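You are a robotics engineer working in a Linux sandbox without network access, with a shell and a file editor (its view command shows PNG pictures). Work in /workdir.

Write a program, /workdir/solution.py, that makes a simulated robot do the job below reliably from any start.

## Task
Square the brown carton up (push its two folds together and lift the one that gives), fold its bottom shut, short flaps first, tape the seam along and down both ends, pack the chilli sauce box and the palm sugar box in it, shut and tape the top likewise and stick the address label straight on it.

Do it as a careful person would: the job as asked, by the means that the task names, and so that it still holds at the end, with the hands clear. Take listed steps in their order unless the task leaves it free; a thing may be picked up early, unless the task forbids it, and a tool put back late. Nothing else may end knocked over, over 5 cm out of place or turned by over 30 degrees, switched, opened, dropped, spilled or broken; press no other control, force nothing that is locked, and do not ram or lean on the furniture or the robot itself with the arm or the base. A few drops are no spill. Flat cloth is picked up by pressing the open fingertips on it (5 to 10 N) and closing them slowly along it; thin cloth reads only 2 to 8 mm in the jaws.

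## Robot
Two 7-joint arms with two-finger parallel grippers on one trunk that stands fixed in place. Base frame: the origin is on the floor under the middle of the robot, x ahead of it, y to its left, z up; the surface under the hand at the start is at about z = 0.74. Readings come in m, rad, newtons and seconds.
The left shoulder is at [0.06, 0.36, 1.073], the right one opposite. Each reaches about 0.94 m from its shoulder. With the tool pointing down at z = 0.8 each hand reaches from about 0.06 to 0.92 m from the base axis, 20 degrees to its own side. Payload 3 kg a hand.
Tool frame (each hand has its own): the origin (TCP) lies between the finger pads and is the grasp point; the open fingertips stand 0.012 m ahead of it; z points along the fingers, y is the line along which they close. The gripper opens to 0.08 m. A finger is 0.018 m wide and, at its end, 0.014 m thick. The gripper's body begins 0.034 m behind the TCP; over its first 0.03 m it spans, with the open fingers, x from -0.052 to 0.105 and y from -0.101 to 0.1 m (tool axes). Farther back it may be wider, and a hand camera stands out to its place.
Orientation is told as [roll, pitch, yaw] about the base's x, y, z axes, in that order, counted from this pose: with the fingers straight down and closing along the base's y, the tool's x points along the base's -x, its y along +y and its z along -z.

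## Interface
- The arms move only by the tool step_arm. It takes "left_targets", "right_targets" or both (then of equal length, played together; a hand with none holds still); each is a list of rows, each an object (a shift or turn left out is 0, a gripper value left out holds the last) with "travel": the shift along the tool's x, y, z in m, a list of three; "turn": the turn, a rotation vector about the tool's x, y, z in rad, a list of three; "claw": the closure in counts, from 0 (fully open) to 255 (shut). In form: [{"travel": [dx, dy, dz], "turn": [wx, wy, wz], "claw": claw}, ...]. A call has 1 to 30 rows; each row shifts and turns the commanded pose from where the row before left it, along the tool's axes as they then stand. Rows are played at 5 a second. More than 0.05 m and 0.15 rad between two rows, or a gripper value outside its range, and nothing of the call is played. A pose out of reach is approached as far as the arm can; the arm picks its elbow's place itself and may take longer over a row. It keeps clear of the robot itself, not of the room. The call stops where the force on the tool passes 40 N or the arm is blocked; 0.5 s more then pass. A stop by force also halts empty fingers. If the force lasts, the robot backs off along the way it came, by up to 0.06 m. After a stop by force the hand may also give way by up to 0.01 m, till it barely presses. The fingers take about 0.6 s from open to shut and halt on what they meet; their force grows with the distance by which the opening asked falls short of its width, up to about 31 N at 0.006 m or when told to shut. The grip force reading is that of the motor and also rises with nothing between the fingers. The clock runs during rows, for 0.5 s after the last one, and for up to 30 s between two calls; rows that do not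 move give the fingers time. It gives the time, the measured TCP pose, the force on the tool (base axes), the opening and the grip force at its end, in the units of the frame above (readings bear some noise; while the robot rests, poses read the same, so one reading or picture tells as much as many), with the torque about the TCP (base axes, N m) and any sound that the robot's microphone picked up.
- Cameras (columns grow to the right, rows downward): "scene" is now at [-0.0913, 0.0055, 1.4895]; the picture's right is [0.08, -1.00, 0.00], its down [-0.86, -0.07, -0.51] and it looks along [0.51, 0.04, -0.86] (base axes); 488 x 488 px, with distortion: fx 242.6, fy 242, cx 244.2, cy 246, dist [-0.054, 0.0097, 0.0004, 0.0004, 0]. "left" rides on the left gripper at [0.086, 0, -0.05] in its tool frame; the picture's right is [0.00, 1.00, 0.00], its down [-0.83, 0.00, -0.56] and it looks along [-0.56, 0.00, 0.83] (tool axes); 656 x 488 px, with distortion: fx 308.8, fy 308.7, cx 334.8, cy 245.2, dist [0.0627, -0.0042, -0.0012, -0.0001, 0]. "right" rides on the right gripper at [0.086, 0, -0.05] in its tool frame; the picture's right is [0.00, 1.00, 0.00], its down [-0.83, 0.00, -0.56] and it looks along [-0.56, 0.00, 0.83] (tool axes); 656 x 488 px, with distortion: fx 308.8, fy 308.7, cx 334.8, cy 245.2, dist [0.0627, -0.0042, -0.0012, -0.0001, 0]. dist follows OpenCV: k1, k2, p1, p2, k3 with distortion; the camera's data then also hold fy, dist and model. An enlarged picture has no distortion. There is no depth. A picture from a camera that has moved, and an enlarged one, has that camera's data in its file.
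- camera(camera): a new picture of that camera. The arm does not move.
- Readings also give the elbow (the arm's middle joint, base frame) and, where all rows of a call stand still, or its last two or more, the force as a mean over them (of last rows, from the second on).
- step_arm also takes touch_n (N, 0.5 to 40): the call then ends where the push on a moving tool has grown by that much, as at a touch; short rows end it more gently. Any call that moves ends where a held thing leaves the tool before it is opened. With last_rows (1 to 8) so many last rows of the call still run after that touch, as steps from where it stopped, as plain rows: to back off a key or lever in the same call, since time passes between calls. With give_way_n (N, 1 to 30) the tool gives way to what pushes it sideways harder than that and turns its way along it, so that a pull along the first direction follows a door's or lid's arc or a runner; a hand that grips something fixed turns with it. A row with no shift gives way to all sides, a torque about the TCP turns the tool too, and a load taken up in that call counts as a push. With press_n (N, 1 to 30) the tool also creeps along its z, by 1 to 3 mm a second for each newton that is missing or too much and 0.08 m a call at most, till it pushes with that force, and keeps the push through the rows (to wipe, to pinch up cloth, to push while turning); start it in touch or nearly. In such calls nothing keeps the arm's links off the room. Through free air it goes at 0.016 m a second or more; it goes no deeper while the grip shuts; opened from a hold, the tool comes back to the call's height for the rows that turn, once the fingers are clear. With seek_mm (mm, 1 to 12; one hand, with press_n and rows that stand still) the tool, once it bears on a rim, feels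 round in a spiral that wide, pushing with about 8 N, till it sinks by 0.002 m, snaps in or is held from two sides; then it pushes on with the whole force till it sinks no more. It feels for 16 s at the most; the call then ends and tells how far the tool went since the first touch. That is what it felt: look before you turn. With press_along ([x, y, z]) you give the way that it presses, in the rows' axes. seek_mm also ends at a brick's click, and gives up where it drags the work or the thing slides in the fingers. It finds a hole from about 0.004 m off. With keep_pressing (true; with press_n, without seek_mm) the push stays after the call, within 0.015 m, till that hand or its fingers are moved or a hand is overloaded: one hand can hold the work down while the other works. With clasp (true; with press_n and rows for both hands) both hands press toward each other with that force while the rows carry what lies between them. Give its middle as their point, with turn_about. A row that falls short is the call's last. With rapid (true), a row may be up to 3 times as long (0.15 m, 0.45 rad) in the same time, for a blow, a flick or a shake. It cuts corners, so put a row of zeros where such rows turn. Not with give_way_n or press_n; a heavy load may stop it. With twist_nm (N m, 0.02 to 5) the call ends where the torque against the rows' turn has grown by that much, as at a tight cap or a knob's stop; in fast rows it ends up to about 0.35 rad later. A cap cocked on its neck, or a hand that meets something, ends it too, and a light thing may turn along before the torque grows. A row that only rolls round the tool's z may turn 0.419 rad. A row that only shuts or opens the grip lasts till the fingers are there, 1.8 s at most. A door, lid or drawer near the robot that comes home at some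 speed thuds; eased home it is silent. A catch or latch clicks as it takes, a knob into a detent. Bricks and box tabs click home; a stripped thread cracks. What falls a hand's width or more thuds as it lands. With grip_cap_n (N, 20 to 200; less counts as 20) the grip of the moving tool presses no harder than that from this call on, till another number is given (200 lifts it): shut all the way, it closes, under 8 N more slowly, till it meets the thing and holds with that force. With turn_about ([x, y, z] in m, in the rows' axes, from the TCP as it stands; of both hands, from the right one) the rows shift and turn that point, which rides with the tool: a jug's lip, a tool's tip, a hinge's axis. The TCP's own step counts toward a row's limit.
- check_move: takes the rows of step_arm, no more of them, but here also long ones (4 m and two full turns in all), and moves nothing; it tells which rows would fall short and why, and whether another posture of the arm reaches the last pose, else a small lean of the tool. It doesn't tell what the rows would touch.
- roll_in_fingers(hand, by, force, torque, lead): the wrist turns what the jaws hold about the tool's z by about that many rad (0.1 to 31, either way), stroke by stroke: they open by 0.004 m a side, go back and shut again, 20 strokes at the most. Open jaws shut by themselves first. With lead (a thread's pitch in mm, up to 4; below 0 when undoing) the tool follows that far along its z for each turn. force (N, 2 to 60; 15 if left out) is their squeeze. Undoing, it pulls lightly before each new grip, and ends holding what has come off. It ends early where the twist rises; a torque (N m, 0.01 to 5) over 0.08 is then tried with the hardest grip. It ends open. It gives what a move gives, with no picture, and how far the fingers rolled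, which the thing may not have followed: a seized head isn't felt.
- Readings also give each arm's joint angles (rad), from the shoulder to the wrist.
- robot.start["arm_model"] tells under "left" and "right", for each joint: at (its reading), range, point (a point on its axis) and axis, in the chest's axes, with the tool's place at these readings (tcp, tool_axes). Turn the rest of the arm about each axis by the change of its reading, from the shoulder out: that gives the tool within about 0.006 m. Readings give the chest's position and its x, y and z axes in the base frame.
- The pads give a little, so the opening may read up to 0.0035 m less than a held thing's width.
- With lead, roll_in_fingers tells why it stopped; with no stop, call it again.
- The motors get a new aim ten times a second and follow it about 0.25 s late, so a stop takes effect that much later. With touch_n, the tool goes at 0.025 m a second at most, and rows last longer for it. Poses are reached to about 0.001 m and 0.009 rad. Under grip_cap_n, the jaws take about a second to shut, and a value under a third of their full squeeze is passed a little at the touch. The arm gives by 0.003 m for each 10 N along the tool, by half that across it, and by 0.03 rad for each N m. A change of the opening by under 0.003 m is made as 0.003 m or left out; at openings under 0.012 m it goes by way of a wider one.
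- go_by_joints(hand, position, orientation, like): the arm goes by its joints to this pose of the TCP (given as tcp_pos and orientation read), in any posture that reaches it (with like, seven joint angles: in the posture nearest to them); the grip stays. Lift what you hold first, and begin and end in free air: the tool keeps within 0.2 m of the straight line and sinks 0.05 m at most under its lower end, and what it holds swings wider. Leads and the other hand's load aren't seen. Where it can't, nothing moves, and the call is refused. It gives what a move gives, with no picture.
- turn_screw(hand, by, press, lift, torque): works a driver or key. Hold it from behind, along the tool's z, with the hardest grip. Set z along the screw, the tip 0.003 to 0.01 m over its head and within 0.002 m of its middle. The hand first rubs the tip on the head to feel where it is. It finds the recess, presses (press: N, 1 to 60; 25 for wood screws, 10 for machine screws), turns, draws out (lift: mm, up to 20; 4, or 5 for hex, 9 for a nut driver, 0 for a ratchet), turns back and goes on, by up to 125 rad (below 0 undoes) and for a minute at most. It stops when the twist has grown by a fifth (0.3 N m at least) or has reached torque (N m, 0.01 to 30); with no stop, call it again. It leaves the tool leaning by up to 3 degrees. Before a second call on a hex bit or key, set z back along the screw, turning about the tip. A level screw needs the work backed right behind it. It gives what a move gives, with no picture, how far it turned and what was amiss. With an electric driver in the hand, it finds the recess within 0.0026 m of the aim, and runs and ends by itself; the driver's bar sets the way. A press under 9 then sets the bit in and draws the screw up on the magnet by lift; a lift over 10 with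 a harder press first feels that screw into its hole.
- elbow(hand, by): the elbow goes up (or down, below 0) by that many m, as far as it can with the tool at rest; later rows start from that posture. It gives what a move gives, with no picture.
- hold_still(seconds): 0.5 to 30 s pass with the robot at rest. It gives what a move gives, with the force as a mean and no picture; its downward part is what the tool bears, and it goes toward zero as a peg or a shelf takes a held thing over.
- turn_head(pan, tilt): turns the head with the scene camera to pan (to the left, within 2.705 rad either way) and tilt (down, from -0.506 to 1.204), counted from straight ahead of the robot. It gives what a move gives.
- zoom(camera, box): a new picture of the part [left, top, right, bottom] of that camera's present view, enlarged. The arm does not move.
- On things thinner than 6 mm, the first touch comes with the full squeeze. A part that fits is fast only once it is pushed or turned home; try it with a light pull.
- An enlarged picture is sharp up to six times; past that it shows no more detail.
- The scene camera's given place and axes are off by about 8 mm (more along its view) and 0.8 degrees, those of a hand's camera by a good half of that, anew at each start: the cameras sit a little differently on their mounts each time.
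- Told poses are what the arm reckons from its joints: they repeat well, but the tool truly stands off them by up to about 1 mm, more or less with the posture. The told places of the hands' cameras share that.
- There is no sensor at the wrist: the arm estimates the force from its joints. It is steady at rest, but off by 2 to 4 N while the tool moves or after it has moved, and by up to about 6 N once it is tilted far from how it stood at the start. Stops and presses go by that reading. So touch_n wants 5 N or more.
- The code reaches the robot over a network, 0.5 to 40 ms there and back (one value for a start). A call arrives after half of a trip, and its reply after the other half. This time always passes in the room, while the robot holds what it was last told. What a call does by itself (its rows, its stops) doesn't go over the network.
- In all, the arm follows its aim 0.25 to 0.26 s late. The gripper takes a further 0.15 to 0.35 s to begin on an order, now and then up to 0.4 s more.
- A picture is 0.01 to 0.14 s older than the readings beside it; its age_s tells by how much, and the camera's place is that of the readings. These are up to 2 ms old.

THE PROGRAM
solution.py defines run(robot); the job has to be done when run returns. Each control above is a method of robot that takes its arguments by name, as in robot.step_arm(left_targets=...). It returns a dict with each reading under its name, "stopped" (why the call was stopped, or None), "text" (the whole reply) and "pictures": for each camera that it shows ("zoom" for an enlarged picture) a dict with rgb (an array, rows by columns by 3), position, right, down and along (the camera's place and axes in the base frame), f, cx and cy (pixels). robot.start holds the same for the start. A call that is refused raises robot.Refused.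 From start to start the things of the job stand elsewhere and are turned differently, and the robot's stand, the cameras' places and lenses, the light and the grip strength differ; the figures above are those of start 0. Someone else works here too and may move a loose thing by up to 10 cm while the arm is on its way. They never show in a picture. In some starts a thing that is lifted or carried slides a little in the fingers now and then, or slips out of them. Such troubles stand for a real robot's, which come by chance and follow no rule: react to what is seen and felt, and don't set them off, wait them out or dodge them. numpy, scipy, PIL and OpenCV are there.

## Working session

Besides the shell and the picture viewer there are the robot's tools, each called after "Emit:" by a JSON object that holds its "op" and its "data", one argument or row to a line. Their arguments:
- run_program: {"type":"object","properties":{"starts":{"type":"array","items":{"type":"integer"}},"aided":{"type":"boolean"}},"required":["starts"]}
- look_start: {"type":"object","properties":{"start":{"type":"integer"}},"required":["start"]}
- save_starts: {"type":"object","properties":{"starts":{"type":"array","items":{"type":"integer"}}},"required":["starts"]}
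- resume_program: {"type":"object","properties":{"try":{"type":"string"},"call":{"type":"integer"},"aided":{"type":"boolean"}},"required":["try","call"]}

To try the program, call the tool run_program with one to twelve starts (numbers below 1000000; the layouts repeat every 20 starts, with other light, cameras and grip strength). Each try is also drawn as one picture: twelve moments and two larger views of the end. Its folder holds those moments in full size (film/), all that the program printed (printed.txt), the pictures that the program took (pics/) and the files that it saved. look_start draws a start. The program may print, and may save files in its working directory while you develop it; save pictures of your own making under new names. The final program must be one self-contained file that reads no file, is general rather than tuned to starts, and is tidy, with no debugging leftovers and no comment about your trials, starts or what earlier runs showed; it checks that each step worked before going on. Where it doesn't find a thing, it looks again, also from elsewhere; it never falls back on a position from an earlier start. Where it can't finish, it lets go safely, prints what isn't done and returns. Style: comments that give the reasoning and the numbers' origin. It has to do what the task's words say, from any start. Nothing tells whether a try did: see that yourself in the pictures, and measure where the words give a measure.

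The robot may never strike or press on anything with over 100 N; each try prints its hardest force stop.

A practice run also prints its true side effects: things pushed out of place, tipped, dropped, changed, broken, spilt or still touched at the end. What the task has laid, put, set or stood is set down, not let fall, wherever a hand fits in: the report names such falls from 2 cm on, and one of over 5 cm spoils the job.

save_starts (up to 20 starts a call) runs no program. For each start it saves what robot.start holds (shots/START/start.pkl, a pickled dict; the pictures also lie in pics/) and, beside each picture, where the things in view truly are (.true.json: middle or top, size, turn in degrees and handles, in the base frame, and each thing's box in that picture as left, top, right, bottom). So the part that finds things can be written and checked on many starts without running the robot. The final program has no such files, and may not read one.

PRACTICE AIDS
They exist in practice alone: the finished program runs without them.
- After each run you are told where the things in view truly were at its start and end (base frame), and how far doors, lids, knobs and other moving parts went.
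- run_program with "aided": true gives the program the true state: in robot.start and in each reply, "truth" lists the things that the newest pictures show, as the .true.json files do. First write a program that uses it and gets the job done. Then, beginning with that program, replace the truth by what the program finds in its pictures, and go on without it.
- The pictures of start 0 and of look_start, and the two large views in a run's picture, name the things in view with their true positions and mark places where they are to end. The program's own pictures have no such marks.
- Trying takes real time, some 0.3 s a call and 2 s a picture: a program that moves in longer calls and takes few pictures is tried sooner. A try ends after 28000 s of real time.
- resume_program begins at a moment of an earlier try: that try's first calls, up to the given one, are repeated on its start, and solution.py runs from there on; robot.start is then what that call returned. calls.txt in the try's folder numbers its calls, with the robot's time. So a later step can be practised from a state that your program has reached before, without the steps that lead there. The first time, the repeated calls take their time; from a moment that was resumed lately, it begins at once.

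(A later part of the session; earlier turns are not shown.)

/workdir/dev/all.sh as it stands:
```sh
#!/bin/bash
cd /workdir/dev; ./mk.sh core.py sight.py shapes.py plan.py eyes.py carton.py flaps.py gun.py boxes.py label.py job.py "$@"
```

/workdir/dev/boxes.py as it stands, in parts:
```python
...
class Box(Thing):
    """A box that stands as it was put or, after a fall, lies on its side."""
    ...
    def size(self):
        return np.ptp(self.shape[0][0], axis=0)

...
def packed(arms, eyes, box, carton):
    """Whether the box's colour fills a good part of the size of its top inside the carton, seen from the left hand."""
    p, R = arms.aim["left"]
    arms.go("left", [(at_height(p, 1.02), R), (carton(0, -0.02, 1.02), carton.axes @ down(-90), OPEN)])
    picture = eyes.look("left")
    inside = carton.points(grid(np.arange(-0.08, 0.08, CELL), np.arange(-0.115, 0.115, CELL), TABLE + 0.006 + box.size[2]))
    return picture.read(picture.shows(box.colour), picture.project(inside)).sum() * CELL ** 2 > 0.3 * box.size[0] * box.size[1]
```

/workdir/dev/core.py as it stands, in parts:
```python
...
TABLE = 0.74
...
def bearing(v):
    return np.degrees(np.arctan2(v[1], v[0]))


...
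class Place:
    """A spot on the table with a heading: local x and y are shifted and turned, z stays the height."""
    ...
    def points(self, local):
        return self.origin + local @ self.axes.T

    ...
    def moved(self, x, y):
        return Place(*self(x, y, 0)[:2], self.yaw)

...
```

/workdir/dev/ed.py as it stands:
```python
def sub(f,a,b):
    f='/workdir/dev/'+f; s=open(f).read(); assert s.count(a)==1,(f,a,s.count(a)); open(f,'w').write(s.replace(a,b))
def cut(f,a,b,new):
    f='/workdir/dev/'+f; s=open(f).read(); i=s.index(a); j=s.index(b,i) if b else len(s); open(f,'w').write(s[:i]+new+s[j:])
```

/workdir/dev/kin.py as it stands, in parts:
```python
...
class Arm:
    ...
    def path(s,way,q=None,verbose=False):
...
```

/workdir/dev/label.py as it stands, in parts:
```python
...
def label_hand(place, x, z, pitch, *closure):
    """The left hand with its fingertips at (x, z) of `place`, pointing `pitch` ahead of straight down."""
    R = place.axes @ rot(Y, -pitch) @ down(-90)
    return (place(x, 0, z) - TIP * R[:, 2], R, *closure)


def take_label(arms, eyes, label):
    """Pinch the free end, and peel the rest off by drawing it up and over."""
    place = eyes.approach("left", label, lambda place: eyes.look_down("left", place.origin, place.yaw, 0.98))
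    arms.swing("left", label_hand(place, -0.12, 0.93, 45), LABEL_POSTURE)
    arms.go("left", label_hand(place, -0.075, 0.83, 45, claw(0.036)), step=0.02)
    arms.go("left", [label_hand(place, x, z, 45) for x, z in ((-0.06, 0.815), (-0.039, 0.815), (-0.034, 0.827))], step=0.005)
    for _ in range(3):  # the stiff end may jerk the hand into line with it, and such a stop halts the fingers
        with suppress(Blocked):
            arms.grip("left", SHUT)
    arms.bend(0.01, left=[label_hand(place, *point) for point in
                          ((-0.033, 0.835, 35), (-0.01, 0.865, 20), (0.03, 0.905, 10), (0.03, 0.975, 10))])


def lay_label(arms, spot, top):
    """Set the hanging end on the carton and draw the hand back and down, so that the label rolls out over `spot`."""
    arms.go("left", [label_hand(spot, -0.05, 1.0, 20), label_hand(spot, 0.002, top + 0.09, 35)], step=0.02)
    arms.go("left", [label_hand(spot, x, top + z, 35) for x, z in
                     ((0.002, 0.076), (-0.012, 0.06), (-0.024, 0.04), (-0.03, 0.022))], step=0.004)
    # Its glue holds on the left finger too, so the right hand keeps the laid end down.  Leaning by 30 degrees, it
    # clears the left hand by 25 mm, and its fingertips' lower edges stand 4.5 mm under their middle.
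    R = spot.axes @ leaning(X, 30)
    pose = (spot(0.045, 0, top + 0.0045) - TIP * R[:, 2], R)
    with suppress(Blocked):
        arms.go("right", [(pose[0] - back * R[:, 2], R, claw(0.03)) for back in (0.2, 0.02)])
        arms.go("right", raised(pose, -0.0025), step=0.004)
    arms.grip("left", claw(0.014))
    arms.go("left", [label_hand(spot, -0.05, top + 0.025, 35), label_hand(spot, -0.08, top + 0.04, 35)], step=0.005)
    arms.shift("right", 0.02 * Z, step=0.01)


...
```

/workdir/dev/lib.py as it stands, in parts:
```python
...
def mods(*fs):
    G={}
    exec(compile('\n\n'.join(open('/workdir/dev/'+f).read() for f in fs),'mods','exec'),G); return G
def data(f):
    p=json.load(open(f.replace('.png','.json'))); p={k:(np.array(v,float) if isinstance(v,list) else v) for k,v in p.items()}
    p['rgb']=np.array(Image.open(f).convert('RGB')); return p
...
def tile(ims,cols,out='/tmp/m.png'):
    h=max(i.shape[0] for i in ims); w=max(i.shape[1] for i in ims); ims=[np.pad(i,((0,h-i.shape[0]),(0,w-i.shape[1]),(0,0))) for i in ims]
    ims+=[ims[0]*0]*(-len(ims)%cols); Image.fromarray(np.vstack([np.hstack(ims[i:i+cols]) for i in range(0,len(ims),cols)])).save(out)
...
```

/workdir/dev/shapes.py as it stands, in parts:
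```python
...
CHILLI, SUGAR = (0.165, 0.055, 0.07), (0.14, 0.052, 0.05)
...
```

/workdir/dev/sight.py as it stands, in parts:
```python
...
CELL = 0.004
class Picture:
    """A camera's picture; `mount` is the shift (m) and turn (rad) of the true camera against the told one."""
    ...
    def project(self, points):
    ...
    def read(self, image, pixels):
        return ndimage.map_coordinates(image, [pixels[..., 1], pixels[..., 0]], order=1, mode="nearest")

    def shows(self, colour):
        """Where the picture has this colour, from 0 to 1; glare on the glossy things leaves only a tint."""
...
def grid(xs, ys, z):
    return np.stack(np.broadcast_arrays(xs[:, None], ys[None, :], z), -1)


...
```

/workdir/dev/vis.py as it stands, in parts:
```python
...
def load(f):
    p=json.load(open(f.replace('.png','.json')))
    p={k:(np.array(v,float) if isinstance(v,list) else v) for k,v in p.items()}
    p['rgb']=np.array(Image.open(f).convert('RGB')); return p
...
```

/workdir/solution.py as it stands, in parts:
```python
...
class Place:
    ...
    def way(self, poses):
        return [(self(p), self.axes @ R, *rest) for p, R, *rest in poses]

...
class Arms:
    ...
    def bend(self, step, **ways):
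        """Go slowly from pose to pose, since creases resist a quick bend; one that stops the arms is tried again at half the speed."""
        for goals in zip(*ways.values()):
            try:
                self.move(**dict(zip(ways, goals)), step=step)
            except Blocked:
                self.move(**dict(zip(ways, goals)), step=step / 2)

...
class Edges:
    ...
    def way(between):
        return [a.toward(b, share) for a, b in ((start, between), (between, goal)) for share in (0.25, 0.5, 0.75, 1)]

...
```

View /tmp/m.png

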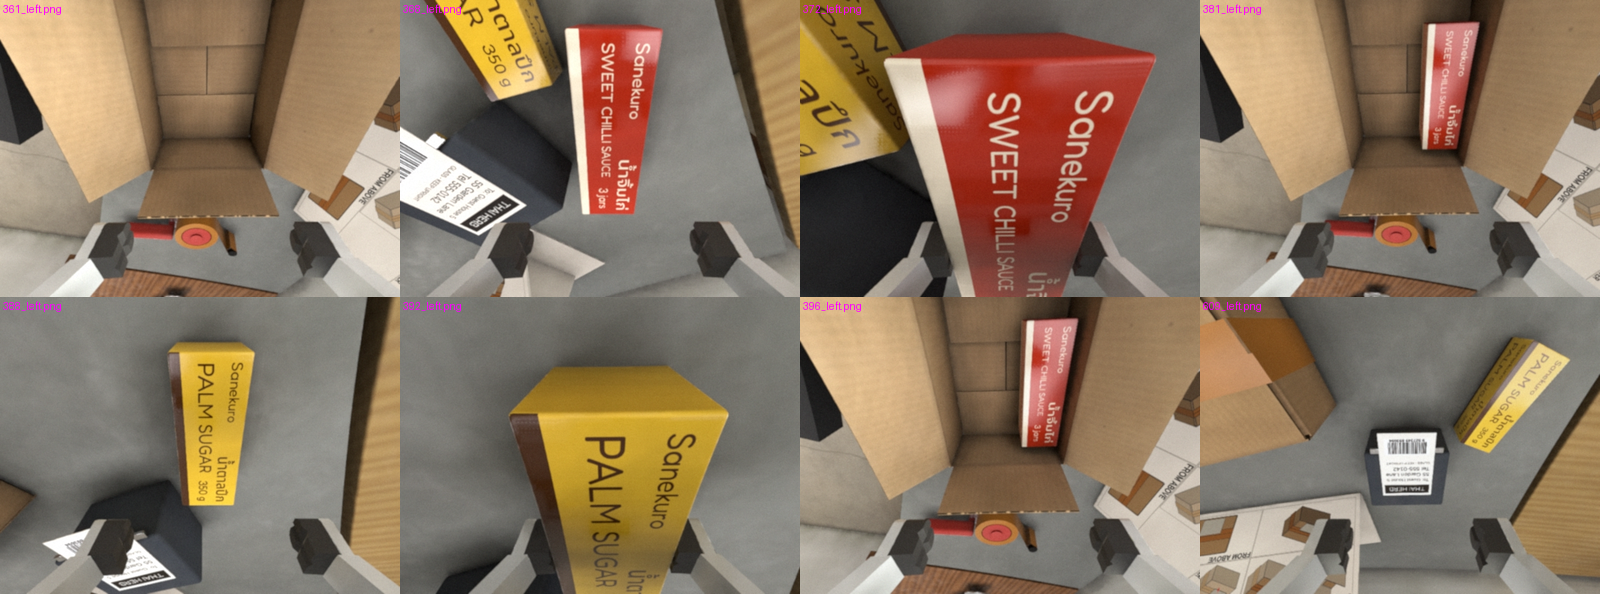

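```bash
cd /workdir/dev; grep -n "def shows" -A32 sight.py; grep -n "class Picture" -A40 sight.py; cat lib.py | head -40; cat /workdir/runs/141_start1419/pics/396_left.json; grep -n "^CELL" sight.py
```

```text
53:    def shows(self, colour):
54-        """Where the picture has this colour, from 0 to 1; glare on the glossy things leaves only a tint."""
55-        a, b = np.moveaxis(self.chroma - self.grey, 2, 0)
56-        if colour == "white":
57-            return np.clip(0.5 + np.log(self.light / self.table_light) / 2, 0, 1) * np.clip(2 - np.hypot(a, b) / 0.2, 0, 1)
58-        hue, (low, high) = np.degrees(np.arctan2(b, a)), HUES[colour]
59-        depth = np.hypot(a, b) * (1 if "brown" in colour else 1 + 2 * self.glare)
60-        return np.clip((depth - 0.14) / 0.12, 0, 1) * ((hue > low) & (hue < high + 25 * self.burnt * ("brown" in colour)))
61-
62-    def profiles(self, colour, lines):
63-        """Along lines of pixels that run out of a thing: a measure that falls by about 1 at its edge."""
64-        light, warmth = self.read(self.light, lines), self.read(self.warmth, lines) - self.grey_warmth
65-        if colour == "white":
66-            return 2 * light / light.max(1, keepdims=True)
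67-        if colour == "lit brown":  # only the upper face counts, not the shaded board below it
68-            return 4 * warmth * light / light.max(1, keepdims=True)
69-        if colour == "brown":
70-            return 4 * warmth
71-        redness = 1.5 * self.read((self.chroma - self.grey) @ (1, -1), lines)  # tells red from wood
72-        if colour == "plain red":
73-            return np.maximum(redness, 0)
74-        # The boxes' white print and stripes belong to them too.
75-        return np.clip(np.maximum(redness if colour == "red" else 3 * warmth, 2.5 * np.log(light / light[:, -1:]) - 0.2), 0, 1)
76-
77-
78-def grid(xs, ys, z):
79-    return np.stack(np.broadcast_arrays(xs[:, None], ys[None, :], z), -1)
80-
81-
82-def block(xs, ys, zs):
83-    return np.array([(x, y, z) for x in xs for y in ys for z in zs])
84-
85-
7:class Picture:
8-    """A camera's picture; `mount` is the shift (m) and turn (rad) of the true camera against the told one."""
9-
10-    def __init__(self, data, mount):
11-        self.mount = mount
12-        self.position = np.array(data["position"])
13-        self.axes = np.column_stack([data[axis] for axis in ("right", "down", "along")])
14-        self.focal = np.array([data["f"], data.get("fy", data["f"])])
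15-        self.middle = np.array([data["cx"], data["cy"]])
16-        self.enlarged = "dist" not in data
17-        self.lens = data.get("dist", np.zeros(4))[:4]
18-        self.size = np.array(data["rgb"].shape[1::-1])
19-        rgb = cv2.GaussianBlur(data["rgb"].astype(np.float32), (0, 0), 0.7) + 4
20-        self.chroma = -np.diff(np.log(rgb), axis=2)
21-        self.warmth = (rgb[..., 0] - rgb[..., 2]) / (rgb[..., 0] + rgb[..., 2])
22-        self.light = rgb.mean(2)
23-        self.glare = np.clip((self.light - 170) / 50, 0, 1)
24-        self.burnt = rgb[..., 0] > 250  # in full sun the red channel is cut off, which turns brown toward yellow
25-        # Colours are told against the table, which fills the plainer half of the space before the robot.
26-        pixels = self.project(grid(np.arange(0.4, 0.85, 0.01), np.arange(-0.75, 0.35, 0.01), TABLE))
27-        pixels = pixels[self.holds(pixels)].astype(int)
28-        chroma, light = self.chroma[pixels[:, 1], pixels[:, 0]], self.light[pixels[:, 1], pixels[:, 0]]
29-        plain = np.argsort(chroma.sum(1))[:len(pixels) // 2]
30-        self.grey, self.table_light = (np.median(chroma[plain], 0), np.median(light[plain])) if len(plain) else (0, 128)
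31-        self.grey_warmth = np.tanh(np.sum(self.grey) / 2)
32-
33-    def project(self, points):
34-        p = ((points - self.position) @ self.axes - self.mount[:3]) @ Rotation.from_rotvec(self.mount[3:]).as_matrix()
35-        depth = np.maximum(p[..., 2], 0.01)
36-        x, y = p[..., 0] / depth, p[..., 1] / depth
37-        k1, k2, p1, p2 = self.lens
38-        r2 = np.minimum(x * x + y * y, 4)
39-        bulge = 1 + k1 * r2 + k2 * r2 * r2
40-        return self.middle + self.focal * np.stack([x * bulge + 2 * p1 * x * y + p2 * (r2 + 2 * x * x),
41-                                                    y * bulge + 2 * p2 * x * y + p1 * (r2 + 2 * y * y)], -1)
42-
43-    def scale(self, points):
44-        """Pixels per metre at these points."""
45-        return self.focal[0] / np.maximum((points - self.position) @ self.axes[:, 2], 0.01)
46-
47-    def holds(self, pixels):
import json,glob,pickle,sys,time
import numpy as np, cv2
from PIL import Image
def mods(*fs):
    G={}
    exec(compile('\n\n'.join(open('/workdir/dev/'+f).read() for f in fs),'mods','exec'),G); return G
def data(f):
    p=json.load(open(f.replace('.png','.json'))); p={k:(np.array(v,float) if isinstance(v,list) else v) for k,v in p.items()}
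    p['rgb']=np.array(Image.open(f).convert('RGB')); return p
def things(pat): return {t['name']:t for f in sorted(glob.glob(pat))[::-1] for t in json.load(open(f))['things']}
def tile(ims,cols,out='/tmp/m.png'):
    h=max(i.shape[0] for i in ims); w=max(i.shape[1] for i in ims); ims=[np.pad(i,((0,h-i.shape[0]),(0,w-i.shape[1]),(0,0))) for i in ims]
    ims+=[ims[0]*0]*(-len(ims)%cols); Image.fromarray(np.vstack([np.hstack(ims[i:i+cols]) for i in range(0,len(ims),cols)])).save(out)
def draw(G,d,pic,shape,place,k=1,im=None,reach=0.004):
    if im is None: im=cv2.resize(d['rgb'],None,fx=k,fy=k,interpolation=cv2.INTER_CUBIC)
    P,_,_=G['outline'](pic,shape,place); e=G['Edges'](pic,shape,place,reach)
    for px,c in((pic.project(place.points(P)),(0,255,255)),(e.pixels,(255,0,255))):
        for u in px: cv2.circle(im,tuple(int(v) for v in ((u+.5)*k-.5)*16),12,c,-1,cv2.LINE_AA,4)
    return im
{"position": [0.4348, -0.1767, 1.0704], "right": [0.9406, 0.3395, 0.0002], "down": [0.2815, -0.7803, 0.5585], "along": [0.1898, -0.5253, -0.8295], "f": 308.8, "cx": 334.8, "cy": 245.2, "fy": 308.7, "dist": [0.0627, -0.0042, -0.0012, -0.0001, 0], "model": "radial", "age_s": 0.034}4:CELL = 0.004
```

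```bash
cd /workdir/dev; cat > packset.py <<'EOF'
import glob,json,os,numpy as np,pickle,re
key=lambda f:int(os.path.basename(f).split('_')[0])
out=[]
for run in sorted(glob.glob('/workdir/runs/1[0-4]*_start*')+glob.glob('/workdir/runs/09*_start*')):
    for f in sorted(glob.glob(run+'/pics/*_left.json'),key=key):
        J=json.load(open(f)); a=np.array(J['along']); p=J['position']
        yaw=np.degrees(np.arctan2(a[1],a[0]))
        if abs(p[2]-1.07)<0.004 and abs(a[2]+0.83)<0.01 and -85<yaw<-60 and key(f)>200: out.append(f)
pickle.dump(out,open('packs.pkl','wb')); print(len(out),len({f.split('/')[3] for f in out}))
EOF
python3 packset.py
```

```text
296 141
```

```bash
cd /workdir/dev; grep -n "^HUES" -A2 sight.py; grep -n "^CHILLI\|^SUGAR" shapes.py; cat > packeval.py <<'EOF'
from lib import *
G=mods('core.py','sight.py','shapes.py','plan.py','eyes.py','carton.py'); globals().update(G)
rows=[]; fs=pickle.load(open('packs.pkl','rb'))
for f in fs:
    d=data(f[:-4]+'png'); pic=Picture(d,np.zeros(6)); yaw=bearing(d['along'])+90
    carton=Place(*d['position'][:2],yaw).moved(0,0.02-0.086)
    r={'f':f}
    for nm,size,col in(('c',CHILLI,'red'),('s',SUGAR,'yellow')):
        P=pic.project(carton.points(grid(np.arange(-0.08,0.08,CELL),np.arange(-0.115,0.115,CELL),TABLE+0.006+size[2])))
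        r[nm]=pic.read(pic.shows(col),P).sum()*CELL**2/size[0]/size[1]
    ch=np.stack([pic.read(pic.chroma[...,i].copy(),P) for i in (0,1)],-1).reshape(-1,2); r['ch']=ch; r['grey']=pic.grey; r['P']=P; r['light']=pic.read(pic.light,P).ravel()
    rows.append(r)
pickle.dump(rows,open('packrows.pkl','wb'))
print('yellow',np.round(sorted(r['s'] for r in rows),2)); print('red',np.round(sorted(r['c'] for r in rows),2)[:30])
for r in rows:
    if 0.1<r['s']<0.6 or '1419' in r['f']: print(r['f'][14:],'%.2f %.2f'%(r['c'],r['s']),np.round(r['grey'],2),np.round(np.median(r['ch'],0),2))
EOF
time python3 packeval.py
```

```text
3:HUES = {"red": (-45, 28), "plain red": (-45, 28), "brown": (33, 68), "lit brown": (33, 68), "yellow": (66, 120), "warm": (-45, 68)}
4-CELL = 0.004
5-
14:CHILLI, SUGAR = (0.165, 0.055, 0.07), (0.14, 0.052, 0.05)
yellow [0.   0.   0.   0.   0.   0.   0.   0.   0.   0.   0.   0.   0.   0.
 0.   0.   0.   0.   0.   0.   0.   0.   0.   0.   0.   0.   0.   0.
 0.   0.   0.   0.   0.   0.   0.   0.   0.   0.   0.   0.   0.   0.
 0.   0.   0.   0.   0.   0.   0.   0.   0.   0.   0.   0.   0.   0.
 0.   0.   0.   0.   0.   0.   0.   0.   0.   0.   0.   0.   0.   0.
 0.   0.   0.   0.   0.   0.   0.   0.   0.   0.   0.   0.   0.   0.
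 0.   0.   0.   0.   0.   0.   0.   0.   0.   0.   0.   0.   0.   0.
 0.   0.   0.   0.   0.   0.   0.   0.   0.   0.   0.   0.   0.   0.
 0.   0.   0.   0.   0.   0.   0.   0.   0.   0.   0.   0.   0.   0.
 0.   0.   0.   0.   0.   0.   0.   0.   0.   0.   0.01 0.01 0.01 0.01
 0.01 0.01 0.01 0.02 0.02 0.02 0.02 0.02 0.02 0.02 0.03 0.04 0.04 0.12
 0.19 0.25 0.82 0.82 0.85 0.86 0.86 0.86 0.86 0.86 0.88 0.88 0.88 0.89
 0.89 0.89 0.89 0.89 0.9  0.9  0.9  0.9  0.9  0.9  0.9  0.91 0.91 0.91
 0.91 0.91 0.91 0.91 0.92 0.92 0.92 0.92 0.92 0.92 0.92 0.92 0.93 0.93
 0.93 0.93 0.93 0.93 0.93 0.93 0.93 0.93 0.93 0.94 0.94 0.94 0.94 0.94
 0.94 0.94 0.94 0.94 0.94 0.94 0.95 0.95 0.95 0.95 0.95 0.95 0.95 0.95
 0.95 0.95 0.95 0.95 0.95 0.95 0.95 0.95 0.95 0.95 0.95 0.95 0.96 0.96
 0.96 0.96 0.96 0.96 0.96 0.96 0.96 0.96 0.96 0.97 0.97 0.97 0.97 0.97
 0.97 0.97 0.97 0.97 0.98 0.98 0.98 0.98 0.98 0.98 0.98 0.98 0.98 0.99
 0.99 0.99 0.99 0.99 1.   1.   1.   1.   1.   1.01 1.01 1.01 1.01 1.02
 1.03 1.03 1.03 1.03 1.04 1.05 1.06 1.07 1.07 1.1  1.11 1.13 1.15 1.22
 1.64 1.67]
red [0.   0.   0.   0.   0.   0.   0.   0.   0.   0.   0.   0.   0.   0.6
 0.6  0.61 0.64 0.64 0.64 0.65 0.68 0.69 0.69 0.69 0.69 0.7  0.7  0.7
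 0.71 0.72]
135_start1205/pics/371_left.json 0.93 0.12 [0.01 0.07] [0.22 0.3 ]
135_start1219/pics/355_left.json 0.74 0.25 [0.07 0.05] [0.2  0.29]
141_start1407/pics/371_left.json 0.85 0.19 [0.02 0.05] [0.24 0.29]
141_start1419/pics/361_left.json 0.00 0.02 [0.18 0.23] [0.22 0.28]
141_start1419/pics/381_left.json 0.70 1.67 [0.17 0.1 ] [0.23 0.28]
141_start1419/pics/396_left.json 0.72 1.64 [0.17 0.1 ] [0.23 0.28]
real	0m9.914s
user	0m9.639s
sys	0m0.156s
```

```bash
cd /workdir/dev; cat > packeval2.py <<'EOF'
from lib import *
rows=pickle.load(open('packrows.pkl','rb'))
for r in rows: r['S']=r['s']>0.5 and '141_start1419' not in r['f']; r['C']=r['c']>0.3
for t in (0.06,0.1,0.15,0.2,0.3):
    for nm,key,sign,area in(('yellow','S',-1,0.14*0.052),('red','C',1,0.165*0.055)):
        v=[]
        for r in rows:
            m=r['ch']@(1,-1); v.append(((m-np.median(m))*sign>t).sum()*0.004**2/area)
        v=np.array(v); lab=np.array([r[key] for r in rows])
        print(t,nm,'neg max',np.round(np.sort(v[~lab])[-3:],2),'pos min',np.round(np.sort(v[lab])[:5],2),'median %.2f'%np.median(v[lab]),lab.sum(),(~lab).sum())
EOF
python3 packeval2.py; grep -n "def tape_lies" -A26 gun.py; grep -n "def see_grip" -A22 gun.py; tail -12 /workdir/runs/141_start1407/calls.txt
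```

```text
0.06 yellow neg max [0.64 1.59 1.79] pos min [0.   0.96 0.96 0.96 0.97] median 1.10 138 158
0.06 red neg max [0.02 0.03 0.04] pos min [0.53 0.85 0.87 0.91 0.92] median 1.10 283 13
0.1 yellow neg max [0.22 1.33 1.44] pos min [0.   0.88 0.88 0.92 0.93] median 1.02 138 158
0.1 red neg max [0. 0. 0.] pos min [0.04 0.29 0.78 0.79 0.8 ] median 0.98 283 13
0.15 yellow neg max [0.08 1.16 1.29] pos min [0.   0.77 0.82 0.86 0.9 ] median 0.98 138 158
0.15 red neg max [0. 0. 0.] pos min [0.   0.01 0.69 0.69 0.7 ] median 0.90 283 13
0.2 yellow neg max [0.03 1.08 1.17] pos min [0.   0.7  0.8  0.85 0.86] median 0.96 138 158
0.2 red neg max [0. 0. 0.] pos min [0.   0.   0.59 0.6  0.6 ] median 0.85 283 13
0.3 yellow neg max [0.01 0.98 1.05] pos min [0.   0.64 0.7  0.7  0.72] median 0.92 138 158
0.3 red neg max [0. 0. 0.] pos min [0.   0.   0.48 0.49 0.51] median 0.77 283 13
200:def tape_lies(arms, eyes, carton, rim, until):
201-    """Whether the tape, a deeper orange than the board, runs from down the right end along the seam to `until`."""
202-    arms.go("right", carton.way([(np.array([0, -0.21, rim + 0.12]), leaning(-Y, 11), OPEN)]))
203-    picture = eyes.look("right")
204-    arms.withdraw("right")
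205-    line = [(-HALF_LONG - BOARD, rim - z) for z in (0.028, 0.02, 0.012)] + [(y, rim + BOARD) for y in np.arange(-0.11, until, 0.01)]
206-    # The tape is 48 mm wide.  Sun and shade change the colour too, so it is compared just across the tape's edges.
207-    across = np.array([[(x, y, z) for x in (-0.033, -0.015, 0.015, 0.033)] for y, z in line])
208-    depth = picture.read(picture.chroma.sum(2), picture.project(carton.points(across)))
209-    return np.abs(depth[:, (1, 2)] - depth[:, (0, 3)]).max(1).min() > 0.08
23:def see_grip(arms, eyes):
24-    """How far the gun has slid, from where the red handle ends in the hand's picture."""
25-    if arms.width("right") < HANDLE_WIDTH / 2:
26-        raise Slipped("the gun slipped")
27-    picture, (p, R) = eyes.look("right"), arms.pose("right")
28-    slides = np.arange(-0.02, 0.03, 0.0005)
29-    line = p + (HANDLE_FRONT + slides[:, None] * X - Grip().tcp) @ Grip.AXES @ R.T
30-    redness = picture.profiles("plain red", picture.project(line)[None])[0]
31-    slide = slides[np.argmin(redness > redness[0] / 2)]
32-    # Where that end is not in its line, the fingers are near the other one.
33-    return Grip(slide if slide > -0.008 else 0.05)
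34-
35-
36-def raising_way(gun, heading, grip):
37-    """From the gun lying at `gun` to upright, its toe on the table for as long as it would droop."""
38-    toe = gun(*GUN_TOE[:2], TABLE + 0.0005)
39-    pivot = within("right", toe, 0.645)  # should it slip and topple, it then stays within reach
40-    way = []
41-    for pitch, swing, slide, lift in (
42-            (0, 0, 0, 0), (10, 0, 0.3, 0), (18, 0.03, 0.7, 0), (26, 0.08, 1, 0), (33, 0.15, 1, 0), (40, 0.23, 1, 0), (48, 0.31, 1, 0), (55, 0.4, 1, 0),
43-            (62, 0.48, 1, 0), (69, 0.56, 1, 0.001), (76, 0.68, 1, 0.008), (83, 0.82, 1, 0.02), (90, 1, 1, 0.04)):
44-        axes = rot(Z, gun.yaw + swing * (heading + 180 - gun.yaw)) @ rot(Y, pitch)
45-        way.append(grip.hand(GUN_TOE, toe + slide * (pivot - toe) + lift * Z, axes))
500 931.5 s step_arm
501 932.2 s step_arm
502 933.2 s step_arm
503 934.7 s step_arm
504 935.6 s step_arm
505 936.4 s step_arm
506 937.1 s step_arm
507 938.6 s step_arm
508 939.3 s step_arm
509 940.0 s step_arm
510 944.6 s go_by_joints
511 945.3 s step_arm
```

```bash
cd /workdir/dev; cat > packeval3.py <<'EOF'
from lib import *
rows=pickle.load(open('packrows.pkl','rb')); ims=[]
for r in rows:
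    S=r['s']>0.5 and '141_start1419' not in r['f']; C=r['c']>0.3; m=r['ch']@(1,-1); m=m-np.median(m)
    y=(-m>0.2).sum()*0.004**2/0.14/0.052; c=(m>0.2).sum()*0.004**2/0.165/0.055
    if (y>0.3)!=S or (c>0.3)!=C:
        print(r['f'][14:],'old %.2f %.2f new %.2f %.2f'%(r['c'],r['s'],c,y),np.round(np.median(r['ch'],0),2))
        im=data(r['f'][:-4]+'png')['rgb'].copy(); P=r['P']
        cv2.polylines(im,[np.int32([P[0,0],P[0,-1],P[-1,-1],P[-1,0]])],True,(0,255,255),2); ims.append(im[::2,::2])
tile(ims,4)
EOF
rm -f /tmp/m.png; python3 packeval3.py
```

```text
103_start419/pics/322_left.json old 3.37 0.00 new 0.00 1.17 [1.07 0.31]
103_start419/pics/325_left.json old 3.47 0.00 new 0.00 1.08 [1.08 0.32]
129_start1019/pics/357_left.json old 0.90 1.15 new 0.89 0.00 [0.19 0.25]
```

View /tmp/m.png

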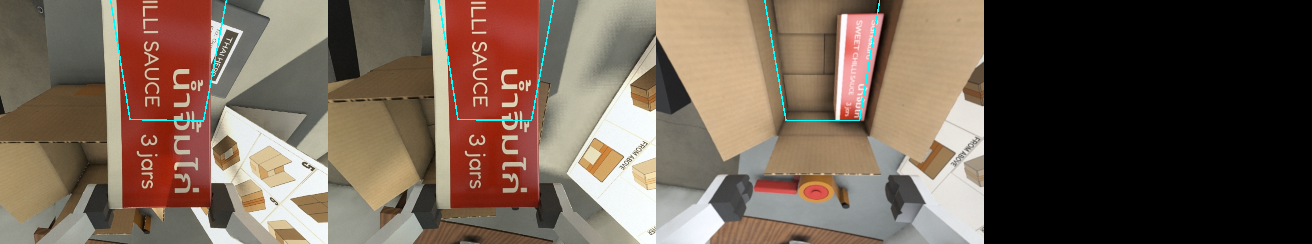

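```bash
cd /workdir/dev; python3 - <<'EOF'
from ed import *
cut('label.py','    arms.bend(0.01, left=[label_hand','\n\ndef lay_label','''    # All in one call, since the wrist may come to its end for a moment on the way.
    peel = [label_hand(place, *point) for point in ((-0.033, 0.835, 35), (-0.01, 0.865, 20), (0.03, 0.905, 10), (0.03, 0.975, 10))]
    try:
        arms.go("left", peel, step=0.01)
    except Blocked:  # let go now, the label would come loose and fall
        arms.go("left", peel[-2:], step=0.005)
''')
cut('boxes.py','    inside = carton.points(grid(np.arange(-0.08',None,'''    inside = carton.points(grid(np.arange(-0.08, 0.08, CELL), np.arange(-0.115, 0.115, CELL), TABLE + 0.006 + box.size[2]))
    # Too little of the table is in view to tell colours by, so they are told against the board, which fills most of
    # the inside.  On this scale it lies between yellow and red, over 0.3 from either.
    redness = picture.read(picture.chroma @ np.float32((1, -1)), picture.project(inside))
    shown = (redness - np.median(redness)) * {"red": 1, "yellow": -1}[box.colour] > 0.2
    return shown.sum() * CELL ** 2 > 0.3 * box.size[0] * box.size[1]
''')
EOF
./all.sh; diff old/final_d.py ../solution.py
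cat > packeval4.py <<'EOF'
from lib import *
G={}; exec(open('/workdir/solution.py').read(),G); globals().update(G)
class A:
    aim={'left':(np.zeros(3),np.eye(3))}
    def go(s,*a): pass
last={}; n=0
for r in pickle.load(open('packrows.pkl','rb')):
    f=r['f']; run=f.split('/')[3]
    if int(run[:3])<128: continue
    d=data(f[:-4]+'png')
    class E:
        def look(s,c): return Picture(d,np.zeros(6))
    carton=Place(*d['position'][:2],bearing(d['along'])+90).moved(0,0.02-0.086)
    last.setdefault(run,[]).append(''.join(ch if packed(A(),E(),Box('',sz,col),carton) else '-' for ch,sz,col in(('C',CHILLI,'red'),('S',SUGAR,'yellow'))))
print(len(last)); print({k:v for k,v in last.items() if v!=['C-','CS']})
EOF
python3 packeval4.py
```

```text
1774 /workdir/solution.py
1485c1485,1489
<     return picture.read(picture.shows(box.colour), picture.project(inside)).sum() * CELL ** 2 > 0.3 * box.size[0] * box.size[1]
---
>     # Too little of the table is in view to tell colours by, so they are told against the board, which fills most of
>     # the inside.  On this scale it lies between yellow and red, over 0.3 from either.
>     redness = picture.read(picture.chroma @ np.float32((1, -1)), picture.project(inside))
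>     shown = (redness - np.median(redness)) * {"red": 1, "yellow": -1}[box.colour] > 0.2
>     return shown.sum() * CELL ** 2 > 0.3 * box.size[0] * box.size[1]
1505,1509c1509,1517
<     with suppress(Blocked):  # the stiff end may jerk the hand into line with it
<         arms.grip("left", SHUT)
<     arms.grip("left", SHUT)
<     arms.go("left", [label_hand(place, *point) for point in
<                      ((-0.033, 0.835, 35), (-0.01, 0.865, 20), (0.03, 0.905, 10), (0.03, 0.975, 10))], step=0.01)
---
>     for _ in range(3):  # the stiff end may jerk the hand into line with it, and such a stop halts the fingers
>         with suppress(Blocked):
>             arms.grip("left", SHUT)
>     # All in one call, since the wrist may come to its end for a moment on the way.
>     peel = [label_hand(place, *point) for point in ((-0.033, 0.835, 35), (-0.01, 0.865, 20), (0.03, 0.905, 10), (0.03, 0.975, 10))]
>     try:
>         arms.go("left", peel, step=0.01)
>     except Blocked:  # let go now, the label would come loose and fall
>         arms.go("left", peel[-2:], step=0.005)
70
{'128_start903': ['--', 'C-', 'CS'], '128_start918': ['C-', 'C-', 'CS'], '129_start1015': ['--', '--', '--', '--'], '132_start1103': ['--', 'C-', 'CS'], '132_start1117': ['--', 'C-', 'CS'], '136_start1312': ['--', 'C-', 'CS'], '141_start1405': ['C-', 'C-', 'CS'], '141_start1419': ['--', 'C-', 'C-']}
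```

```bash
cd /workdir/dev; cp ../solution.py old/final_f.py; tail -14 ../solution.py
```

```text
def run(robot):
    job = Job(robot)
    steps = job.steps()
    for done, (_, step) in enumerate(steps):
        try:
            step()
        except (Trouble, robot.Refused) as trouble:
            job.let_go()
            print(f"Stopped, since {trouble}.  Not done: {'; '.join(name for name, _ in steps[done:])}.")
            return
    print("The carton is packed, taped and labelled.")
```

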